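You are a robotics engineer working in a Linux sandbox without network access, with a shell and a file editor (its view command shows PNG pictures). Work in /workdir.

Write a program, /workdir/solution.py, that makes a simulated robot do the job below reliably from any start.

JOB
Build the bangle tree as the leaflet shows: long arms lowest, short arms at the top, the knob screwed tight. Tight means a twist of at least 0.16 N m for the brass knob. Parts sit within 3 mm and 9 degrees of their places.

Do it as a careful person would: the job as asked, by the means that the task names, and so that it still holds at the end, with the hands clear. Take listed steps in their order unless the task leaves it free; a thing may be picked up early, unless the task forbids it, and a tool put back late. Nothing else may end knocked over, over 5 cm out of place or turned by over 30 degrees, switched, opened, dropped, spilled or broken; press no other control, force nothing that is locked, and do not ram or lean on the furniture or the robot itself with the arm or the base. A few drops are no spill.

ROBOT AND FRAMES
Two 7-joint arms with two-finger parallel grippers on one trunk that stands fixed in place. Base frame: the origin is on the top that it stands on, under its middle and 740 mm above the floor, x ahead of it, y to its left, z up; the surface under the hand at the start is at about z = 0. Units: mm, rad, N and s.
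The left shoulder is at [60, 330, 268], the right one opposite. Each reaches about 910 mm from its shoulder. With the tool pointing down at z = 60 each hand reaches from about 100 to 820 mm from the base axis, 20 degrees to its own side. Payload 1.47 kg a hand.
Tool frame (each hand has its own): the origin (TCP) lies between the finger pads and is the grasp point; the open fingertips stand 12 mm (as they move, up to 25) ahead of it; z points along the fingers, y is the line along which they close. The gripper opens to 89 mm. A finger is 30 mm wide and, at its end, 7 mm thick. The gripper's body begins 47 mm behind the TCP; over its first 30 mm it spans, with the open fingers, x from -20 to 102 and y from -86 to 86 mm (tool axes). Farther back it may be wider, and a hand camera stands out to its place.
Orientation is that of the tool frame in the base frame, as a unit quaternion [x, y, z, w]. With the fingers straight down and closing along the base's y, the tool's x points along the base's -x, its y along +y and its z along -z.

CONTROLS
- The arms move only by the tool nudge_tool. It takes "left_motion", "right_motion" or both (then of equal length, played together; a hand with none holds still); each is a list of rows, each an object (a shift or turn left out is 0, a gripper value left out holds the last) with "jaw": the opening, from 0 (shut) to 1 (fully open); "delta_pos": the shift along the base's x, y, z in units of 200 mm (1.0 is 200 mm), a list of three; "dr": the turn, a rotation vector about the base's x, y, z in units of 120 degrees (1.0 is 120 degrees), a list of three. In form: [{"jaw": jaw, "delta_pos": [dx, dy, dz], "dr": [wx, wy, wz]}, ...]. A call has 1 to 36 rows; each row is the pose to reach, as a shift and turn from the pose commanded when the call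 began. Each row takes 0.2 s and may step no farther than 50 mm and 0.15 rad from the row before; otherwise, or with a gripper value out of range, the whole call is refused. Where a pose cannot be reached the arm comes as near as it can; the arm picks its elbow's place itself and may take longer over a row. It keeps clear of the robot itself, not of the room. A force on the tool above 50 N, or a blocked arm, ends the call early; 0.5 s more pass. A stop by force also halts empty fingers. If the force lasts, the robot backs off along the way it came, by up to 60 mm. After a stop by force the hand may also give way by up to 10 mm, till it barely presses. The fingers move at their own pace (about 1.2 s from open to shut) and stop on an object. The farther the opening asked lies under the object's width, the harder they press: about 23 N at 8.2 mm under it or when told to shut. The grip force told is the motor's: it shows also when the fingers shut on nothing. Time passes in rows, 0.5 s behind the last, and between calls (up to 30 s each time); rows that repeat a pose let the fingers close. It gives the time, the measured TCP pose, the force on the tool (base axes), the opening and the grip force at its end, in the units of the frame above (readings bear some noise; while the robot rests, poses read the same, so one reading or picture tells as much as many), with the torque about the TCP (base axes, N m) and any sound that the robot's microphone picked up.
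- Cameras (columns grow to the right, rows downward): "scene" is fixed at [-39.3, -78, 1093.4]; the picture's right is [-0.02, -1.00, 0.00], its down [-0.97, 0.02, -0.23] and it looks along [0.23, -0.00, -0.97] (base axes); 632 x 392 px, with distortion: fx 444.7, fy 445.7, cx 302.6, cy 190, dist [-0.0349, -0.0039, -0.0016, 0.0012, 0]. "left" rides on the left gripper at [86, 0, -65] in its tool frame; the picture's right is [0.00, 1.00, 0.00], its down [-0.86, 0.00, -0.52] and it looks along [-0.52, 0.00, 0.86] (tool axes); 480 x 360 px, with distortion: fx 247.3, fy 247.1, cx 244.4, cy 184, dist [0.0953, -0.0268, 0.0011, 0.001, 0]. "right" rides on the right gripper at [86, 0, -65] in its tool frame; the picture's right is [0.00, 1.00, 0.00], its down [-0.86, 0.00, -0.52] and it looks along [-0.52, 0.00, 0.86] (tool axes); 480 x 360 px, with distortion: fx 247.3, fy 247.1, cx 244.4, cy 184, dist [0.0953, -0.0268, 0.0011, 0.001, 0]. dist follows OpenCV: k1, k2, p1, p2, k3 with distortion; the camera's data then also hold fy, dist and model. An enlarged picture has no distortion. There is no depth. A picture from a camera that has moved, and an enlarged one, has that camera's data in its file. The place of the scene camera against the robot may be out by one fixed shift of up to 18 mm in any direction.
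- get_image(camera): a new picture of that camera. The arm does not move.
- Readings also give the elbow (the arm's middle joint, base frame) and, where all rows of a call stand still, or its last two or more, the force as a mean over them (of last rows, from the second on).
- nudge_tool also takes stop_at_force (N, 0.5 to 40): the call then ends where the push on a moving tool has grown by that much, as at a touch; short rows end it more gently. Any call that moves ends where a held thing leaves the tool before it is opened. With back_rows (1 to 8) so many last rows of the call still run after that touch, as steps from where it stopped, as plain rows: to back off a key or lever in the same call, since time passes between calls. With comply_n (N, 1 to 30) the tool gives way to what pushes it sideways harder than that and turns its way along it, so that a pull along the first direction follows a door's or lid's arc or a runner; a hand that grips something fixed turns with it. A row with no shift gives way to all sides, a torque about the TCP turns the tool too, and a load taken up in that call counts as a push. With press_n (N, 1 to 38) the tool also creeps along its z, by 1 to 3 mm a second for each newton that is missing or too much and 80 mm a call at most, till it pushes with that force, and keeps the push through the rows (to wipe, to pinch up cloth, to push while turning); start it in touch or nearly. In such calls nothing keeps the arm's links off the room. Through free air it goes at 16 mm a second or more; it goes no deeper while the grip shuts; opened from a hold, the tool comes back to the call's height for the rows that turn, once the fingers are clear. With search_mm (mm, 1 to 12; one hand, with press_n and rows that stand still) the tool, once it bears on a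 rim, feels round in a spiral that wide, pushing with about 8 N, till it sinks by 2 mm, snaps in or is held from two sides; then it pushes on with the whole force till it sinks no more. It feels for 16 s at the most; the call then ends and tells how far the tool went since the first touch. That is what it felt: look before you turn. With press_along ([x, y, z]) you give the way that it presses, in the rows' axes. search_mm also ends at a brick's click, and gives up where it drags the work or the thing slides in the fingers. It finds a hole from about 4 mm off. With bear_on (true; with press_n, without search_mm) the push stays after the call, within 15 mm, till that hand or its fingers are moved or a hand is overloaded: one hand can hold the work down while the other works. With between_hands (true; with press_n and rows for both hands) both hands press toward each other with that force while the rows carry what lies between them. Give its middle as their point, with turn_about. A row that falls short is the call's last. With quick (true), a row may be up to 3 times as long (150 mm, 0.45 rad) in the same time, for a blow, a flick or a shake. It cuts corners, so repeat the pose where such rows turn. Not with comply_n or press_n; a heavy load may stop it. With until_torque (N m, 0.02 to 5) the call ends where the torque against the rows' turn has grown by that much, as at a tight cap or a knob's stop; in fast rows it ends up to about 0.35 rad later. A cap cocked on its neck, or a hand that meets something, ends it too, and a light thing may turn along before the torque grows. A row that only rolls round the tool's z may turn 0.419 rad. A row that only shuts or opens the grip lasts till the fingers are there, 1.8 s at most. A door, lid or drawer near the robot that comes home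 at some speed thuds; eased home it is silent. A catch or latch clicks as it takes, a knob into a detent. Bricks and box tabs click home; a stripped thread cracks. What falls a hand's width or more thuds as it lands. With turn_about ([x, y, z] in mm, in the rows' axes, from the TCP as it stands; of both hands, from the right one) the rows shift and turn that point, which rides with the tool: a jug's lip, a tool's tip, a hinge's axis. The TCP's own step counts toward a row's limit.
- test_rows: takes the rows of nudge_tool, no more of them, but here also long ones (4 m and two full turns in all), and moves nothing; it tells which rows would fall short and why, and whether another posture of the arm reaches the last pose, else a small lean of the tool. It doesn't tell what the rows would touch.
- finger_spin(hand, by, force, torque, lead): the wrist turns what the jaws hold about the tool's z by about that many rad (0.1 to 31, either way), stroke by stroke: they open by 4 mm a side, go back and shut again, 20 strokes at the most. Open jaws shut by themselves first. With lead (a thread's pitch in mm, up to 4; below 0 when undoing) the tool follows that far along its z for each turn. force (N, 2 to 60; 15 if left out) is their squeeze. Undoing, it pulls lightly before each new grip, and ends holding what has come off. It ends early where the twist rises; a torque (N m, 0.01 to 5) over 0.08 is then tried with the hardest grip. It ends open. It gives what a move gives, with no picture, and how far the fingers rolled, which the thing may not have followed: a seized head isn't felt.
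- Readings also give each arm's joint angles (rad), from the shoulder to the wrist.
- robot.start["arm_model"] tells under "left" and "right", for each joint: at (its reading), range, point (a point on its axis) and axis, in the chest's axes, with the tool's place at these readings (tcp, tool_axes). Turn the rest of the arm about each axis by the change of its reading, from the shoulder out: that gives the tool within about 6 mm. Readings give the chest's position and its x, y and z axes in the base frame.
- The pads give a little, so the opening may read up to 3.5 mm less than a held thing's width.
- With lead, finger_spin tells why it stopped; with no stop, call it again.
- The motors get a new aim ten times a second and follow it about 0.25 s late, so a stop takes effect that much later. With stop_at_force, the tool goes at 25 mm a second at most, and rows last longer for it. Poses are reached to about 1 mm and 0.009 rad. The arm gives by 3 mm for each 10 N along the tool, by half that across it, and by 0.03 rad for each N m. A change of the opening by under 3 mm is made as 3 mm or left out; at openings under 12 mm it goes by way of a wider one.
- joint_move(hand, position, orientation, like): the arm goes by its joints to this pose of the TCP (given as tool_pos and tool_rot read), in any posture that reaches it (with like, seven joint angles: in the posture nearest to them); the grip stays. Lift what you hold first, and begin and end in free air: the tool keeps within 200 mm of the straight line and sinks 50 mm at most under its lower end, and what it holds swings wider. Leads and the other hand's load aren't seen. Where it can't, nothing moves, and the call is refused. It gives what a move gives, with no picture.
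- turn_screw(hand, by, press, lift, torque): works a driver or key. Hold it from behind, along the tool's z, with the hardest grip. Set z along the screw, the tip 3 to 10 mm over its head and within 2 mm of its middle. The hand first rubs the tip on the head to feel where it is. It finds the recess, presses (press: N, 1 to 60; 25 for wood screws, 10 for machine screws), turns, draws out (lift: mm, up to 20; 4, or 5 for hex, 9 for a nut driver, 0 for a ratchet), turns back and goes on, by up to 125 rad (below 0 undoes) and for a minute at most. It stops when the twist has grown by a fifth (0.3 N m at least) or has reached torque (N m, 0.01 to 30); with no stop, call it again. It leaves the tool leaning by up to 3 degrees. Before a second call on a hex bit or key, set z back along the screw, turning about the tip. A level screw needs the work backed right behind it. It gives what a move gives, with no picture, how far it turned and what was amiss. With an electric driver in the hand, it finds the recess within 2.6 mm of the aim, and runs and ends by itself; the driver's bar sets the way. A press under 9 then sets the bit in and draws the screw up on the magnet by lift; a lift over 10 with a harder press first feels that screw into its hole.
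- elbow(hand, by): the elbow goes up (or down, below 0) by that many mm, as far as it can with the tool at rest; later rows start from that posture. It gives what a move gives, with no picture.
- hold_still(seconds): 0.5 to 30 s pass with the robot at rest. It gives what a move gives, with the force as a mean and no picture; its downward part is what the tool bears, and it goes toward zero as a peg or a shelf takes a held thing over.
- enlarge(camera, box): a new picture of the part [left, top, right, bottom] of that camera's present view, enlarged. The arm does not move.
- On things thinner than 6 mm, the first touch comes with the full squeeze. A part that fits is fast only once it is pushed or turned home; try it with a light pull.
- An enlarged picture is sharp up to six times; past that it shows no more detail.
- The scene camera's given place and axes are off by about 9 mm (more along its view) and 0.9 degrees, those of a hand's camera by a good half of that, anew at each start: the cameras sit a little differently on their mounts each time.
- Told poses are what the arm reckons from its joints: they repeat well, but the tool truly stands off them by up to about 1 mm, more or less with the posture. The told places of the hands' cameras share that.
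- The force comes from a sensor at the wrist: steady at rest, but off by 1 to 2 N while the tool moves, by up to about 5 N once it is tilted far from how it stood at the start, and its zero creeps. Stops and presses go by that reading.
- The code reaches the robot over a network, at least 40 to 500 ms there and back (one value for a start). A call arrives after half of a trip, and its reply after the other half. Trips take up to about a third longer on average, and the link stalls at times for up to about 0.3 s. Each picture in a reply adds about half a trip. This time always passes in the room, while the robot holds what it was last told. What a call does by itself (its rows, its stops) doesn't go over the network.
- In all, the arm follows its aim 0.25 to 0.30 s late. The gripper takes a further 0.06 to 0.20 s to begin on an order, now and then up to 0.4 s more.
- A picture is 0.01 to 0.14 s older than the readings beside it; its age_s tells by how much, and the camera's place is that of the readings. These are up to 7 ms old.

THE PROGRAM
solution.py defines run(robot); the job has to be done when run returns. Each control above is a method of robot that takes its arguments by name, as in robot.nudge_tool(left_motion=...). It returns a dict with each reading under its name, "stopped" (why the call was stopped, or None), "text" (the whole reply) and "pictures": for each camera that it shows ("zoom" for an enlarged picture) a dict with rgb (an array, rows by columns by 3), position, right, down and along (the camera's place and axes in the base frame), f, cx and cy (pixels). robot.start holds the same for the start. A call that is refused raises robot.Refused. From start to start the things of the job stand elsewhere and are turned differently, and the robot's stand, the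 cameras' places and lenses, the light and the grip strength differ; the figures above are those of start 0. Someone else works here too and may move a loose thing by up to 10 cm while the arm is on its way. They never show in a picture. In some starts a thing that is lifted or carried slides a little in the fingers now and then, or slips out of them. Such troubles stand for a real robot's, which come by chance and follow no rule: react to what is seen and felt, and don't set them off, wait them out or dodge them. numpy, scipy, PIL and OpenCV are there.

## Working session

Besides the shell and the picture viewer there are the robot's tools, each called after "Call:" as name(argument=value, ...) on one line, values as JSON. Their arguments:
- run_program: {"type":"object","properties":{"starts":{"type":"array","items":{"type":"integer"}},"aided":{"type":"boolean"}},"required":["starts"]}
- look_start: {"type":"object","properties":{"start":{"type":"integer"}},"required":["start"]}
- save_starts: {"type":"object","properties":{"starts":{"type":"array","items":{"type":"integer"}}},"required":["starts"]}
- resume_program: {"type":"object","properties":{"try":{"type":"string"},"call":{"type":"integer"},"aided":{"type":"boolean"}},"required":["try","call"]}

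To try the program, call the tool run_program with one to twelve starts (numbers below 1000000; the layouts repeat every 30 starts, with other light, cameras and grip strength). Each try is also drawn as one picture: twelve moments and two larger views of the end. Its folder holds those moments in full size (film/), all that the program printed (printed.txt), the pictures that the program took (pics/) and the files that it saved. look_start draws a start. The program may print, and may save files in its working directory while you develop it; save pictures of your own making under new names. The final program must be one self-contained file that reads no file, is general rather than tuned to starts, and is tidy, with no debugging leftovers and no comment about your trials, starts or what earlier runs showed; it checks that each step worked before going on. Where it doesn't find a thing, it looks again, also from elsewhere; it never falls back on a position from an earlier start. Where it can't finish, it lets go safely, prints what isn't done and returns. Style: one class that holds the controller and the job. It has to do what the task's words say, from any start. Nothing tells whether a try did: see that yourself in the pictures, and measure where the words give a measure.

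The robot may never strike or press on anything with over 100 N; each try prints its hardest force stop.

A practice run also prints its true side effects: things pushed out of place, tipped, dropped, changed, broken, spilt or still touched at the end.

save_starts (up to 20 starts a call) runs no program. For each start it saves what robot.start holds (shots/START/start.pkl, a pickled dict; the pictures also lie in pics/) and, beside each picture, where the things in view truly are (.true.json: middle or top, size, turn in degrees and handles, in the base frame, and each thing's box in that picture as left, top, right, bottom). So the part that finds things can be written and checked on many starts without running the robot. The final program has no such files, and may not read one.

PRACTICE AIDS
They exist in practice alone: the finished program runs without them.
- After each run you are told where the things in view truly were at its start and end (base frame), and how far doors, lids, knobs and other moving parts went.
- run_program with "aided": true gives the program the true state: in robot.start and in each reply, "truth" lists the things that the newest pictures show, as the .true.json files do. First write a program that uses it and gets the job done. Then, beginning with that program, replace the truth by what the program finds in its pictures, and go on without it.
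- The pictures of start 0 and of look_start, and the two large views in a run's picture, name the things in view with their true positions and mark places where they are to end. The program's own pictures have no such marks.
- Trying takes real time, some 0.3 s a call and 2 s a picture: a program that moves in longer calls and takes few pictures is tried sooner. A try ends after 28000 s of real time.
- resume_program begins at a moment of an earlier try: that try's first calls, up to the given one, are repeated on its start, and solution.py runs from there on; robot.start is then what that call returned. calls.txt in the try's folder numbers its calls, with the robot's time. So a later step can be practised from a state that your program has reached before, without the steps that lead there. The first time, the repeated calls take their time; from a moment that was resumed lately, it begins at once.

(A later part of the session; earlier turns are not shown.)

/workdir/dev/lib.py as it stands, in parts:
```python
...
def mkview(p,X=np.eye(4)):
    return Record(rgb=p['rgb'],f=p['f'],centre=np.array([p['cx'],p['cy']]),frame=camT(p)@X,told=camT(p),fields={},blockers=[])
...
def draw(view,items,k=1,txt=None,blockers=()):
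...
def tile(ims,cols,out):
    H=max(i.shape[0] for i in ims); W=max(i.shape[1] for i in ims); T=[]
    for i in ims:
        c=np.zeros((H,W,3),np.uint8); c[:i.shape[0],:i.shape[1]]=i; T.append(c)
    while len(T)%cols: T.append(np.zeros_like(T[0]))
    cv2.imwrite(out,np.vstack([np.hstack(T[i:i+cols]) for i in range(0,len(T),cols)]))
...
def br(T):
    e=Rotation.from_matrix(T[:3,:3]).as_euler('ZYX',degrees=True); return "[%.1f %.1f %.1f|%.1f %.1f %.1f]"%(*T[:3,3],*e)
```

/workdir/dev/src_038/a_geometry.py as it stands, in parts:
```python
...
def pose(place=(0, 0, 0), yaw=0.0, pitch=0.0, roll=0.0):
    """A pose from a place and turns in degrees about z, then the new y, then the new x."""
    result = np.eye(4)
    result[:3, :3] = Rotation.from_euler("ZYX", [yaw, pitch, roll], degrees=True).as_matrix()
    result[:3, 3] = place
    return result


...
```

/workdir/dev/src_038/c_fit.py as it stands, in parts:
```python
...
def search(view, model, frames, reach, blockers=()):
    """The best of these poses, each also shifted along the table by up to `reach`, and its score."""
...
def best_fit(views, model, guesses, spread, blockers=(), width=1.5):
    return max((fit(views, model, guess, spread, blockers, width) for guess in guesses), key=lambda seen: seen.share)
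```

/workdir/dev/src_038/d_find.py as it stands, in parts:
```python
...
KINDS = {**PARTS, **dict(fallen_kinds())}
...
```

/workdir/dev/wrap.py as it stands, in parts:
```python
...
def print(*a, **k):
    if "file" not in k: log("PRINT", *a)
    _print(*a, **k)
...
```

View /workdir/pics/a.png

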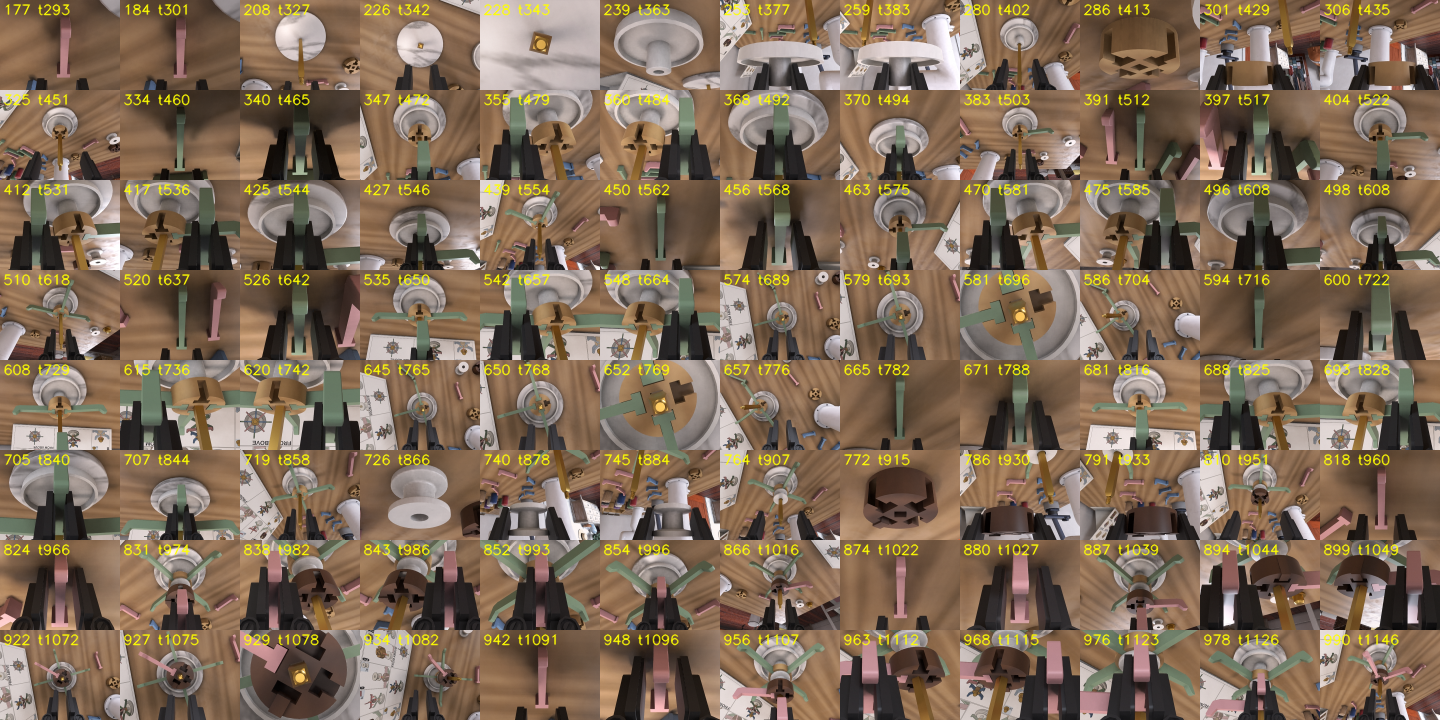

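```bash
cd /workdir/dev; cat > t_54.py <<'E'
from lib import *
run='/workdir/runs/039_start54'
def load(n):
    p=json.load(open(f'{run}/pics/{n}_zoom.json')); p['rgb']=cv2.imread(f'{run}/pics/{n}_zoom.png')[:,:,::-1].copy(); return mkview(p)
ims=[]
for pair,kind,z,yaw in (((355,360),'pale hub',56,1),((412,417),'pale hub',56,1),((470,475),'pale hub',56,1),((542,548),'pale hub',56,1),((615,620),'pale hub',56,1),((688,693),'pale hub',56,1),((838,843),'dark hub',110,46),((894,899),'dark hub',110,46),((963,968),'dark hub',110,46)):
    m=KINDS[kind].shape; V=[load(n) for n in pair]; F=[]
    for v in V:
        G=[search(v,m,[pose((311,-531,z+h),yaw+t) for t in range(-8,9,2)],8)[0] for h in (-6,-3,0,3,6)]
        F.append(best_fit([v],m,G,(5,5,5,.01,.01,.05)))
    j=best_fit(V,m,[f.frame for f in F],(5,5,5,.01,.01,.05))
    print(pair,' '.join('%.2f %s'%(f.share,br(f.frame)) for f in F),'joint %.2f'%j.share,br(j.frame))
    if pair[0] in (542,615,894): ims+=[draw(v,[(m,f.frame)]) for v,f in zip(V,F)]
tile(ims,3,'/workdir/pics/a.png')
E
python3 t_54.py; cd ..; python3 - <<'E'
import re,glob,numpy as np
S=[]
for f in glob.glob('/workdir/runs/03[146]_*/log.txt'):
    for l in open(f):
        m=re.match(r"\s+fit \[(\d+), (\d+)\] \['(pale hub|dark hub)'\] share (\S+) n \d+ \((\S+) (\S+) (\S+)\|(\S+) (\S+) (\S+)\)",l)
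        if m: S.append([float(x) for x in m.groups()[3:]])
S=np.array(S); print(len(S),'share pct',np.percentile(S[:,0],[0,1,5,25,50])); print('shift',np.percentile(np.hypot(S[:,1],S[:,2]),[50,90,99,100]),'z',np.percentile(abs(S[:,3]),[50,90,99,100]),'yaw',np.percentile(abs(S[:,6]),[50,90,99,100]))
E
```

```text
(355, 360) 0.76 [311.1 -527.3 66.1|6.3 -0.0 0.1] 0.80 [311.1 -527.5 65.9|6.3 0.0 -0.0] joint 0.78 [311.1 -527.4 66.0|6.3 -0.0 0.0]
(412, 417) 0.81 [311.0 -532.8 65.5|6.1 0.1 0.4] 0.73 [310.9 -532.6 66.1|6.1 0.1 0.5] joint 0.72 [311.2 -532.6 65.9|6.0 0.1 0.3]
(470, 475) 0.78 [315.1 -534.5 65.8|5.7 0.7 0.1] 0.71 [315.7 -533.6 65.7|6.0 0.6 0.1] joint 0.66 [315.3 -534.9 65.3|5.8 0.9 0.0]
(542, 548) 0.70 [315.9 -527.6 65.0|5.7 0.2 0.0] 0.73 [314.8 -528.6 64.5|5.7 0.5 -0.1] joint 0.40 [314.3 -528.4 65.4|5.9 1.2 -0.6]
(615, 620) 0.76 [314.4 -528.3 66.1|5.8 0.3 -0.1] 0.77 [312.9 -529.2 65.6|5.6 0.5 -0.1] joint 0.38 [312.8 -529.2 66.3|5.9 0.5 -1.3]
(688, 693) 0.73 [315.9 -528.1 65.4|5.7 0.2 -0.1] 0.71 [315.0 -529.3 65.3|5.6 0.4 -0.2] joint 0.59 [314.4 -529.0 66.0|5.8 0.7 -0.4]
(838, 843) 0.68 [307.8 -529.4 119.4|50.9 -0.1 0.1] 0.72 [307.8 -529.2 119.4|51.0 -0.0 0.0] joint 0.70 [307.9 -529.4 119.5|51.0 -0.0 0.0]
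(894, 899) 0.71 [313.1 -535.3 120.4|50.4 0.3 0.4] 0.70 [313.1 -534.5 120.1|51.4 0.2 0.5] joint 0.49 [313.5 -534.3 120.6|50.7 0.1 0.6]
(963, 968) 0.71 [313.2 -526.6 120.0|50.9 0.2 0.3] 0.75 [313.0 -527.2 119.9|50.9 0.3 0.3] joint 0.70 [313.1 -527.1 120.1|51.0 0.2 0.1]
345 share pct [0.57   0.6688 0.74   0.84   0.88  ]
shift [0.78294317 1.67667585 2.37988764 2.45177487] z [0.53   1.08   1.5768 1.88  ] yaw [0.19   0.64   1.2956 2.3   ]
```

View /workdir/pics/a.png

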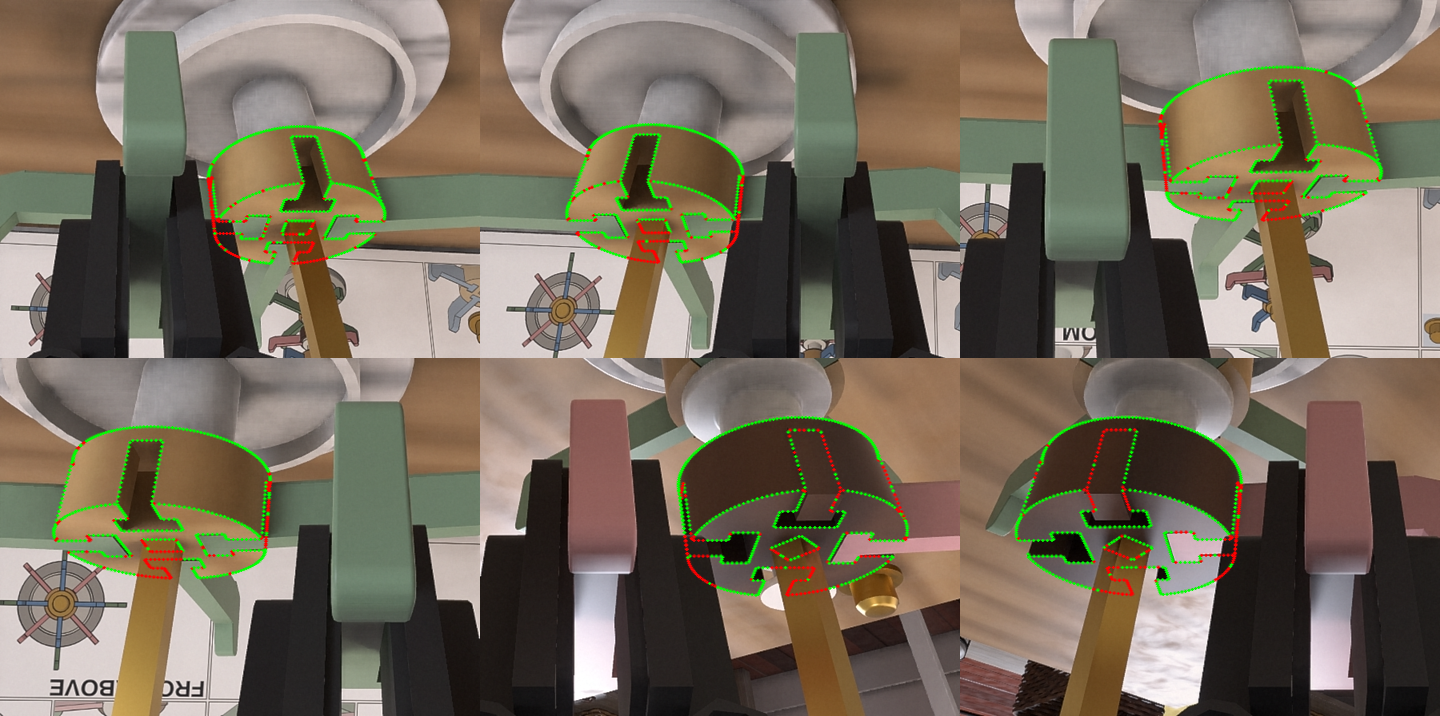

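```bash
cd /workdir; md5sum solution.py; wc -l solution.py; ls runs | tail -12; grep -n "def " solution.py | head -150
```

```text
b3432a3bdaca6cadefb9a0e67813dd52  solution.py
1900 solution.py
037_start31
037_start32
037_start35
037_start41
037_start44
038_start52
039_start45
039_start47
039_start48
039_start51
039_start53
039_start54
23:def pose(place=(0, 0, 0), yaw=0.0, pitch=0.0, roll=0.0):
31:def from_vector(vector):
39:def to_vector(frame):
43:def carry(frame, points):
47:def shifted(frame, shift):
53:def heading(vector):
57:def wrap(angle, period=360.0):
63:def box(xs, ys, zs):
67:def ring(radius, z, count=24, start=0.0, end=360.0):
72:def drum(radius, low, high):
76:def square(half, z):
80:def faces(corners):
85:def solid(pieces):
89:def altered(record, **changes):
93:def shape(lines, bodies, tubes=(), spacing=1.25):
106:def lying(model, turn, middle):
114:def arm_shape(length, head=7.25, half=8.0, bar=4.0, top=17.9, foot=1.8, knee=15.35, hook_x=8.7, hook_z=27.9,
132:def hub_shape(hole_turn, rim=29.0, top=22.0, hole=4.8, inner=11.1, outer=18.9, half=8.3, neck=4.3, floor=4.0):
144:def spool_shape(rim=24.0, top=32.0, flange=4.5, waist=13.1, hole=7.0):
150:def dish_shape(rim=56.0, inside=51.8, edge=13.0, boss=15.8, top=40.0, hole=7.0, low=0.2, brim=39.5):
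157:def knob_shape(rim=23.0, flange=3.9, body=14.55, shoulder=19.8, crown=11.0, brow=24.6, top=27.0, hole=3.2):
164:def post_shape(low=16.0, half=4.45, shoulder=181.9, stud=3.0, stud_low=186.0, stud_high=194.5, tip=2.07, top=196.0):
172:def foot_shape(rim=74.68, top=15.7, low=3.1):
181:def project(view, points):
188:def on_plane(view, pixels, height):
196:def lookup(image, pixels):
201:def edge_field(view, blur):
212:def hidden(points, eye, bodies, margin):
225:def visible_edges(view, model, frame, blockers=(), whole=False):
251:def doubled(normals):
255:def search(view, model, frames, reach, blockers=()):
275:def edge_offsets(view, points, normals, width):
290:def fit(views, model, frame, spread, blockers=(), width=1.5):
320:def best_fit(views, model, guesses, spread, blockers=(), width=1.5):
326:def round_kind(model, colour, count, rings, period, width, floor):
331:def arm_kind(length, colour):
350:def fallen_kinds():
352:    def fallen(kind, turn, middle, **changes):
379:def upright(kind):
383:def tints(view):
398:def colour_mask(view, colour):
409:def outline(view, kind, frame):
418:def ring_guesses(view, radii, height):
439:def blob_guesses(view, kind, without=False):
454:def looks_right(view, kind, frame, wood):
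459:    def light(radius, height):
473:def end_votes(view, kind, frame, slack, blockers):
492:def recognise(view, kind, guesses, reach):
504:def spot(view, kinds):
520:def overlap(view, kind, frame):
528:def identify(view, kind, guess):
546:def levelled(frame):
550:def merge(sightings):
563:def adjoint(frame):
569:def calibrate(views, parts):
600:def base_distance(places):
605:def tool_pose(place, yaw, lean=0.0):
610:def tool_yaw(tool):
614:def between(a, b, share):
621:def gap(a, b):
627:def polar(base, tool):
633:def swing(base, a, b):
646:def strain(hand, tool):
658:def paced(poses, stride):
669:def as_rows(start, poses):
686:def cells(points):
691:def disc(radius):
696:def stamp(bodies):
705:def large_patches(mask, area):
710:def bare_table(view, parts):
717:def map_room(views, parts):
744:def tip_lead(opening):
749:def finger_bodies(opening):
772:def skin(bodies, spacing):
785:def tool_skin(opening):
789:def forearm_skin(hand, tool):
806:def part_skin(kind):
810:def grown(heights):
816:def clearance(maps, points):
826:def arch(path, skin_at, heights):
861:def slots(kind):
867:def tier(hub, arm, height, turn):
878:def pieces(kind, frame):
882:def lowest(frame, points):
886:def grasp(tool, cost, width, floor, opening=None):
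898:def fitting_grasps(kind):
909:def moving_grasps(kind):
942:def righting_grasps(kind):
975:def grasps(kind, purpose):
983:    def __init__(self, robot):
996:    def call(self, control, **arguments):
1002:    def tool(self):
1008:    def aim(self):
1011:    def force(self):
1014:    def opening(self):
1017:    def joints(self):
1020:    def set_jaws(self, opening):
1023:    def reaches(self, poses):
1030:    def shun(self, tool, cost=100):
1034:    def raise_elbow(self):
1040:    def play(self, poses, far=False, **options):
1059:    def follow(self, *legs, far=False):
1067:    def rise(self, distance):
1071:    def lower(self, goal, force, stride):
1077:    def skin_at(self, tool):
1084:    def pass_over(self, goal):
1097:    def travel(self, goal):
1104:    def in_reach(self, stops):
1111:    def station(self, radius, bearing, height, twist, lean=0.0):
1114:    def climb(self, *heights):
1124:    def park(self):
1133:    def use(self, hand):
1138:    def use_nearer(self, frame):
1143:    def placed(self, part):
1147:    def top_tier(self):
1152:    def hub(self):
1155:    def forget(self, part):
1158:    def missing(self):
1162:    def heights(self, without=None):
1167:    def obstacles(self, without=None):
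1170:    def tree_blockers(self, without=None):
1175:    def foot_model(self, more=()):
1186:    def look(self, corners=None):
1209:    def load_blockers(self):
1212:    def look_down_on(self, place, distance, slant=0.0, across=None):
1227:    def station_views(self, more_twist=0):
1237:    def views_around(self, place):
1245:    def survey(self):
1270:    def sightings(self, view, kinds):
1274:    def take_stock(self, view, kinds):
1288:    def clues(self, view):
1299:    def examine(self, clue):
1315:    def find_parts(self, place):
1328:    def find_foot(self):
1342:    def measure_foot(self):
1358:    def check_tree(self):
1365:    def doubt(self, part):
1375:    def measure(self, part):
1396:    def measure_load(self, view):
1413:    def check_arm(self, views, slack):
1420:    def sight(self, height):
1444:    def check_seat(self, view, part):
1460:    def inspect_tree(self, slant):
1478:    def penalty(self, hand, tool):
1482:    def effort(self, hand, tool):
1485:    def rate(self, frames, choices, maps):
1487:        def costs(tool, opening):
1505:    def taking_costs(self, frames, ways, maps):
1508:    def giving_costs(self, frames, ways, maps):
1511:    def plans(self, part, goals, purpose, extra=0.0):
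```

```bash
cd /workdir; sed -n 280,325p solution.py; sed -n 1180,1476p solution.py
```

```text
    across = np.einsum("psc,pc->ps", seen[..., :2], doubled(normals))
    across = cv2.GaussianBlur(np.sqrt(np.maximum(across, 0)), (5, 1), 1.0)
    before, here, after = across[:, :-2], across[:, 1:-1], across[:, 2:]
    is_edge = (here > before) & (here >= after) & (here ** 2 > 0.5 * seen[:, 1:-1, 2])
    offsets = ticks[1:-1] + 0.25 * (after - before) / np.maximum(2 * here - before - after, 1e-9)
    weights = np.where(is_edge, here ** 2 / (here ** 2 + grain) * np.exp(-0.5 * (offsets / width) ** 2), 0)
    pick = np.arange(len(points)), (weights * here ** 0.3).argmax(1)
    return np.where(weights[pick] > 0, offsets[pick], 0), weights[pick]


def fit(views, model, frame, spread, blockers=(), width=1.5):
    """Lays the model's edges on those of the pictures, from up to about `width` mm off.

    `spread` gives the standard deviations (mm, rad; the model's axes) about the given pose. The result
    holds the pose, the number of edge points in sight and of those found, their ratio and the information matrix.
    """
    prior = frame
    stiffness = np.diag(1 / np.array(spread, float) ** 2)
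    for width in np.geomspace(width, 0.1, 9):
        information, pull, found = np.zeros((6, 6)), np.zeros(6), []
        for view in views:
            points, normals = visible_edges(view, model, frame, blockers)
            if len(points) < 6:
                continue
            pixels, depth = project(view, points)
            pixel = depth.mean() / view.f
            offsets, weights = edge_offsets(view, points, normals, max(width / pixel, 0.9))
            sight = np.c_[normals, -((pixels - view.centre) * normals).sum(1) / view.f] * (view.f / depth[:, None])
            sight = sight @ view.frame[:3, :3].T @ frame[:3, :3]
            slopes = np.c_[sight, np.cross(carry(inv(frame), points), sight)]
            scale = 0.15 / max(0.3, 0.07 / pixel, 0.3 * width / pixel) ** 2
            information += scale * (slopes.T * weights) @ slopes
            pull += scale * slopes.T @ (weights * offsets)
            found += list((weights > 0.2) & (np.abs(offsets) < max(1.0, 0.2 / pixel)))
        error = to_vector(inv(prior) @ frame)
        frame = frame @ from_vector(np.linalg.solve(information + stiffness, pull - stiffness @ error))
    return Record(frame=frame, sighted=len(found), count=sum(found), share=sum(found) / max(len(found), 1),
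                  information=information)


def best_fit(views, model, guesses, spread, blockers=(), width=1.5):
    return max((fit(views, model, guess, spread, blockers, width) for guess in guesses), key=lambda seen: seen.share)


# ------------------------------------------------------------------ finding things

            model.points = np.r_[model.points, carry(part.seat, KINDS[part.kind].shape.points)]
            model.tangents = np.r_[model.tangents, KINDS[part.kind].shape.tangents @ part.seat[:3, :3].T]
        return model

    # -------------------------------------------------------------- looking

    def look(self, corners=None):
        """A picture from the working hand, enlarged round these points if any are given."""
        self.call("hold_still", seconds=0.5)
        lens = self.lenses[self.hand]
        size = np.array(lens["rgb"].shape[1::-1], float)
        middle, half = size / 2, size / 2
        if corners is not None:
            camera = Record(frame=self.tool() @ CAMERA @ self.mounts[self.hand], f=lens["f"],
                            centre=(lens["cx"], lens["cy"]))
            pixels = project(camera, corners)[0].clip(0, size)
            half = half * np.clip(max((np.ptp(pixels, axis=0) + 30) / size), 1 / 6, 1)
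            middle = np.clip((pixels.min(0) + pixels.max(0)) / 2, half, size - half)
        window = np.r_[middle - half, middle + half].tolist()
        picture = self.robot.enlarge(camera=self.hand, box=window)["pictures"]["zoom"]
        told = pose(picture["position"])
        told[:3, :3] = Rotation.from_matrix(np.c_[picture["right"], picture["down"], picture["along"]]).as_matrix()
        drift = inv(self.tool()) @ told @ inv(CAMERA)
        self.aims[self.hand], self.offsets[self.hand] = self.aim() @ drift, self.offsets[self.hand] @ drift
        fingers = [faces(body) for body in finger_bodies(self.opening())]
        return Record(rgb=picture["rgb"], f=picture["f"], centre=np.array([picture["cx"], picture["cy"]]),
                      frame=told @ self.mounts[self.hand], hand=self.hand, tool=self.tool(), fields={},
                      blockers=[(fingers, self.tool())])

    def load_blockers(self):
        return [(KINDS[self.load.kind].shape.bodies, self.tool() @ self.load.grip)]

    def look_down_on(self, place, distance, slant=0.0, across=None):
        """Points the camera at a place, at about that slant and best across the given direction."""
        maps, options = self.obstacles(), []
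        for yaw, lean in product(range(0, 360, 20), (-31, -18, -5, 8)):
            tool = tool_pose((0, 0, 0), yaw, lean)
            tool = shifted(tool, place - carry(tool @ CAMERA, distance * UP))
            cost = self.effort(self.hand, tool) + abs(lean + 31 - slant) / 12 + gap(self.tool(), tool)[1] / 3
            cost += 0 if across is None else 4 * (tool[:3, 1] @ np.cross(across, UP)) ** 4
            options.append((cost + CROWDING[clearance(maps, self.skin_at(tool))], tool))
        for cost, tool in sorted(options, key=lambda option: option[0])[:8]:
            if cost < 100 and self.in_reach([tool]):
                self.travel(tool)
                return True
        return False

    def station_views(self, more_twist=0):
        for hand in sorted(BASES, key=lambda hand: hand != self.hand):
            for radius, bearing, height, twist, lean in STATIONS[hand]:
                self.use(hand)
                if self.opening() > 20:
                    self.set_jaws(14)
                with suppress(RuntimeError):
                    self.travel(self.station(radius, bearing, height, twist - more_twist * np.sign(twist or 1), lean))
                    yield self.look()

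    def views_around(self, place):
        """Pictures from above a place, turned so that the fingers hide different parts, then of the whole table."""
        for distance, turn in ((340, 0), (340, 90), (460, 45)):
            if self.look_down_on(place * (1, 1, 0), distance, across=pose(yaw=turn)[:3, 0]):
                yield self.look()
        yield from self.station_views(60)
        yield from self.station_views()

    def survey(self):
        """Finds the parts and the obstacles, and how the cameras sit on the hands."""
        self.use("left")
        views = list(self.station_views())
        parts = merge([seen for view in views for seen in spot(view, PARTS)])
        if not any(part.kind == "foot" for part in parts):
            views += self.station_views(60)
            parts = merge([seen for view in views for seen in spot(view, PARTS)])
        if not any(part.kind == "foot" for part in parts):
            raise RuntimeError("the foot is nowhere to be seen")
        for _ in range(3):
            for hand, correction in calibrate(views, parts).items():
                self.mounts[hand] = self.mounts[hand] @ correction
                for view in views:
                    view.frame = view.frame @ correction if view.hand == hand else view.frame
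        for part in parts:
            sightings = [recognise(view, part.kind, [part.frame], 14) for view in views]
            part.frame = levelled(max(filter(None, sightings), key=lambda seen: seen.merit, default=part).frame)
        self.foot, *self.loose = parts
        for view in views:
            self.take_stock(view, self.missing())
        room, self.table = map_room(views, [self.foot, *self.loose])
        self.room = np.maximum(self.room, room)
        self.measure_foot()

    def sightings(self, view, kinds):
        """The parts of these kinds that a picture shows, apart from look-alikes among the other things."""
        return merge([seen for seen in spot(view, kinds) if self.room[cells(seen.frame[:3, 3])] == 0])

    def take_stock(self, view, kinds):
        """Notes the upright parts of these kinds in a picture; one in a new place replaces a near one that is gone."""
        view.blockers += self.tree_blockers()
        for seen in self.sightings(view, [kind for kind in kinds if kind != "foot"]):
            near = sorted(self.loose, key=lambda part: gap(part.frame, seen.frame)[0])
            alike = [part for part in near if part.kind == seen.kind and gap(part.frame, seen.frame)[0] < 120]
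            if near and gap(near[0].frame, seen.frame)[0] < 16:
                near[0].frame = seen.frame if near[0].kind == seen.kind else near[0].frame
                continue
            if seen.kind not in self.missing():
                self.forget(next((part for part in alike if not recognise(view, part.kind, [part.frame], 6)), None))
            if seen.kind in self.missing():
                self.loose.append(seen)

    def clues(self, view):
        """What may be a missing part: a known shape or, with no merit, a patch of colour that nothing explains."""
        standing = [(part.kind, part.frame) for part in (self.foot, *self.loose)]
        standing += [(part.kind, self.placed(part)) for part in self.built]
        known = cv2.dilate(np.any([outline(view, *part) for part in standing], 0).astype(np.uint8), disc(3)) > 0
        for kind in self.missing():
            shapes = self.sightings(view, [kind, f"{kind} (upside down)"] if "hub" in kind else [kind])
            yield from (seen for seen in shapes if all(gap(seen.frame, part.frame)[0] > 16 for part in self.loose))
            patches = blob_guesses(view, kind, known) if kind != "pale hub" else []
            yield from (Record(kind=kind, frame=patch, merit=0) for patch in patches if self.table[cells(patch[:3, 3])])

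    def examine(self, clue):
        """Looks from nearby and from aside at what may be a part, and notes how it lies if it is one."""
        kind, seen = upright(clue.kind), clue if clue.merit else None
        about = PARTS[kind]
        self.use_nearer(clue.frame)
        if self.look_down_on(carry(clue.frame, 10 * UP), 190, 39, clue.frame[:3, 0] if about.length else None):
            view = self.look(carry(clue.frame, drum(about.shape.corners[:, 0].max() + 25, 0, 30)))
            view.blockers += self.tree_blockers()
            seen = identify(view, kind, clue.frame)
            if not seen and clue.kind == "pale hub":
                seen = altered(clue, kind="pale hub (askew)")
        known = [part.frame for part in self.loose] + (self.misses if seen and KINDS[seen.kind].askew else [])
        if seen and all(gap(seen.frame, frame)[0] > 8 for frame in known):
            self.loose.append(seen)
            self.site_ready = False

    def find_parts(self, place):
        """Looks at what lies round a place, and farther off while a part is missing."""
        examined = []
        for count, view in enumerate(self.views_around(place)):
            self.take_stock(view, [kind for kind in PARTS if kind not in self.missing() and count == 0])
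            for clue in list(self.clues(view)):
                if upright(clue.kind) in self.missing() and all(gap(clue.frame, other)[0] > 20 for other in examined):
                    examined.append(clue.frame)
                    self.examine(clue)
            if not self.missing():
                return
        self.tries += 3

    def find_foot(self):
        """Makes sure of where the foot stands, and looks for it if it is gone."""
        foot, model = self.foot, self.foot_model()
        for view in self.views_around(foot.frame[:3, 3]):
            turned = [guess @ pose(yaw=heading(foot.frame[:, 0])) for guess in ring_guesses(view, *KINDS["foot"].rings)]
            for guess in [foot.frame, *turned]:
                frame, score = search(view, model, [guess], 8)
                seen = fit([view], model, frame, ON_TABLE, width=2.5)
                if score > 0.4 and seen.share > 0.55 and seen.count > 60:
                    moved, foot.frame = gap(foot.frame, seen.frame)[0], levelled(seen.frame)
                    self.site_ready &= moved < 20
                    return self.measure_foot()
        raise RuntimeError("the foot is nowhere to be seen")

    def measure_foot(self):
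        """Measures the foot from above, and its turn by the top tier or else by the square of the post."""
        foot, model = self.foot, self.foot_model(self.top_tier())
        self.use_nearer(foot.frame)
        if not self.look_down_on(carry(foot.frame, 130 * UP), 230):
            raise RuntimeError("no pose gives a view of the foot")
        view = self.look(carry(foot.frame, np.r_[drum(95, 0, 20), drum(80, 60, 140)]))
        frame, _ = search(view, self.foot_model(), [foot.frame], 12)
        close = self.look(carry(frame, drum(8, 170, POST_TOP)))
        turned = [frame @ pose(yaw=turn) for turn in range(-44, 45, 2)]
        frame, _ = search(view if self.top_tier() else close, model, turned, 2)
        seen = fit([view, close], model, frame, (5, 5, 0.1, 0.001, 0.001, 0.1))
        if seen.share < 0.45:
            raise RuntimeError("the foot isn't where it was")
        foot.frame = levelled(seen.frame)

    def check_tree(self):
        """Makes sure, past the held part, that the tree hasn't been moved."""
        model, view = self.foot_model([self.hub()]), self.look(carry(self.foot.frame, drum(75, 0, 130)))
        seen = fit([view], model, self.foot.frame, (2, 2, 1, 0.002, 0.002, 0.02), self.load_blockers(), width=2.5)
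        if seen.share < 0.4 and seen.sighted > 100:
            raise RuntimeError("the tree isn't where it was")

    def doubt(self, part):
        """Gives up a part that doesn't show in its place; if that happened there before, it must lie askew."""
        askew = f"{upright(part.kind)} (askew)"
        if askew in KINDS and any(gap(part.frame, frame)[0] < 6 for frame in self.doubts):
            part.kind, self.site_ready = askew, False
        else:
            self.doubts.append(part.frame)
            self.forget(part)
        raise RuntimeError(f"the {part.kind} isn't where it was")

    def measure(self, part):
        """Measures a part on the table, where a round one may lean on a neighbour, and returns the picture."""
        about = KINDS[part.kind]
        view = self.look(carry(part.frame, about.shape.corners * (1.2, 1.2, 1)))
        view.blockers += [*self.tree_blockers(part), ([faces(body) for body in ROBOT], np.eye(4))]
        turns = (0, -4, 4) if about.period > 90 else range(0, about.period or 1, 6)
        if about.length and part.kind in PARTS:
            turns += (180, 176, 184)
        turned = [levelled(part.frame) @ pose(yaw=turn) for turn in turns]
        guesses = [search(view, about.shape, [shifted(frame, height * UP) for frame in turned], reach)[0]
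                   for height, reach in ((-0.5, 6), (1.5, 6), (0.5, 14))]
        seen = best_fit([view], about.shape, guesses, (5, 5, 1, 0.001, 0.001, 0.1))
        if seen.sighted > 40 and seen.share < (0.58 if part.kind in PARTS else 0.48):
            seen = best_fit([view], about.shape, guesses, (5, 5, 2, 0.02, 0.02, 0.1), width=2.5)
            if about.length or seen.share < 0.7:
                self.doubt(part)
        if seen.sighted > 40:
            turn = wrap(heading((inv(part.frame) @ seen.frame)[:, 0]), about.period) if about.period else 0
            part.frame = pose(seen.frame[:3, 3], heading(part.frame[:, 0]) + turn)
        return view

    def measure_load(self, view):
        """Measures how the held part sits in the fingers, unless the post hides it; of an arm, only to which side."""
        part, about = self.load, KINDS[self.load.kind]
        held, spread = view.tool @ part.grip, (1, 1, 1, 0.01, 0.01, 0.05)
        if about.length or part.kind == "knob":
            spread = (0.02, 0.5, 0.02, 0.001, 0.001, 0.001) if about.length else (0.3, 0.3, 1, 0.001, 0.001, 0.05)
        fits = [fit([view], about.shape, held, spread, self.tree_blockers(), width) for width in (2, 0.6)]
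        seen = max(fits, key=lambda option: option.share)
        if seen.share < 0.6 and not about.length:
            guesses = [shifted(held, -slide * UP) for slide in (0, 3, 6)]
            seen = best_fit([view], about.shape, guesses, spread, self.tree_blockers(), width=2)
            if seen.share < 0.42 and seen.sighted > 25:
                raise RuntimeError(f"the {part.kind} has shifted in the fingers")
        if not about.period:
            seen.frame = seen.frame @ pose(yaw=-heading((inv(held) @ seen.frame)[:, 0]))
        part.grip = inv(view.tool) @ seen.frame

    def check_arm(self, views, slack):
        """Makes sure that the held arm has neither slid nor turned in the fingers."""
        part = self.load
        votes = sum(end_votes(view, part.kind, view.tool @ part.grip, slack, self.tree_blockers()) for view in views)
        if votes.min() < 0:
            raise RuntimeError(f"the {part.kind} has shifted in the fingers")

    def sight(self, height):
        """Looks at the held part and its seat from both sides, at that height. Returns the tool's pose at the seat."""
        part, about, maps, views = self.load, KINDS[self.load.kind], self.obstacles(), []
        if about.length or part.kind == "knob":
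            model, target = KINDS[self.hub().kind].shape, self.placed(self.hub())
            blockers, focus = self.tree_blockers(self.hub()), model.corners
        else:
            model, target, blockers, focus = self.foot_model(), self.foot.frame, [], drum(10, POST_TOP - 70, POST_TOP)
        seat = self.placed(part) @ inv(part.grip)
        for side in (-1, 1):
            stops = [shifted(seat, height * UP + seat[:3, 1] * side * far) for far in (55, 25, 0)]
            free = (stop for stop in stops if clearance(maps, self.skin_at(stop)) and self.reaches([stop]))
            self.follow([next(free, stops[-1])])
            views.append(self.look(np.r_[carry(self.tool() @ part.grip, about.shape.corners), carry(target, focus)]))
            self.measure_load(views[-1])
        if about.length:
            self.check_arm(views, 1.4)
        for view in views:
            view.blockers.append((about.shape.bodies, view.tool @ part.grip))
        found = fit(views, model, target, (1, 1, 0.5, 0.001, 0.001, 0.01), blockers)
        if found.share < 0.5:
            raise RuntimeError("the tree isn't where it was")
        return found.frame @ inv(target) @ self.placed(part) @ inv(part.grip)

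    def check_seat(self, view, part):
        """Whether the picture shows the part in its place on the tree; notes how a hub is turned."""
        about, frame, blockers = KINDS[part.kind], self.placed(part), self.tree_blockers(part)
        guesses = [frame]
        if about.length:
            rim = pose((29 - SLOT_RADIUS - about.length / 2, 0, 0))
            guesses = [frame @ rim @ pose(pitch=droop) @ inv(rim) for droop in range(8)]
        guess, _ = search(view, about.shape, guesses, 1, blockers)
        seen = fit([view], about.shape, guess, (1, 1, 1, 0.01, 0.02, 0.05), blockers)
        if "hub" in part.kind and seen.share > 0.5:
            part.seat = pose(part.seat[:3, 3], heading((inv(self.foot.frame) @ seen.frame)[:, 0]))
        if about.length and colour_mask(view, about.colour)[outline(view, part.kind, guess)].mean() > 0.55:
            return True
        inner_end = (-about.length / 2, 0, 0)
        return seen.share > 0.5 and norm(carry(frame, inner_end) - carry(seen.frame, inner_end)) < 2.8

    def inspect_tree(self, slant):
        """Looks at the tree from aside, and notes where it stands. True if the newest part is in its place."""
        foot, model, newest = self.foot, self.foot_model(), self.built[-1]
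        across = self.placed(newest)[:3, 0] if KINDS[newest.kind].length else None
        self.look_down_on(carry(foot.frame, (60 + newest.seat[2, 3] / 2) * UP), 230, slant, across)
        view = self.look(carry(foot.frame, np.r_[drum(80, 0, 16), drum(115, 60, 90), ring(75, POST_TOP + 17)]))
        frame, _ = search(view, model, [foot.frame], 12)
        seen = fit([view], model, frame, (3, 3, 0.7, 0.001, 0.001, 0.002))
        if seen.share < 0.5:
            return False
        foot.frame = pose((*seen.frame[:2, 3], 0), heading(foot.frame[:, 0]))
        view.frame = shifted(view.frame, -seen.frame[2, 3] * UP)
        if KINDS[newest.kind].length:
            self.check_seat(view, self.hub())
        return self.check_seat(view, newest)

    # -------------------------------------------------------------- planning
```

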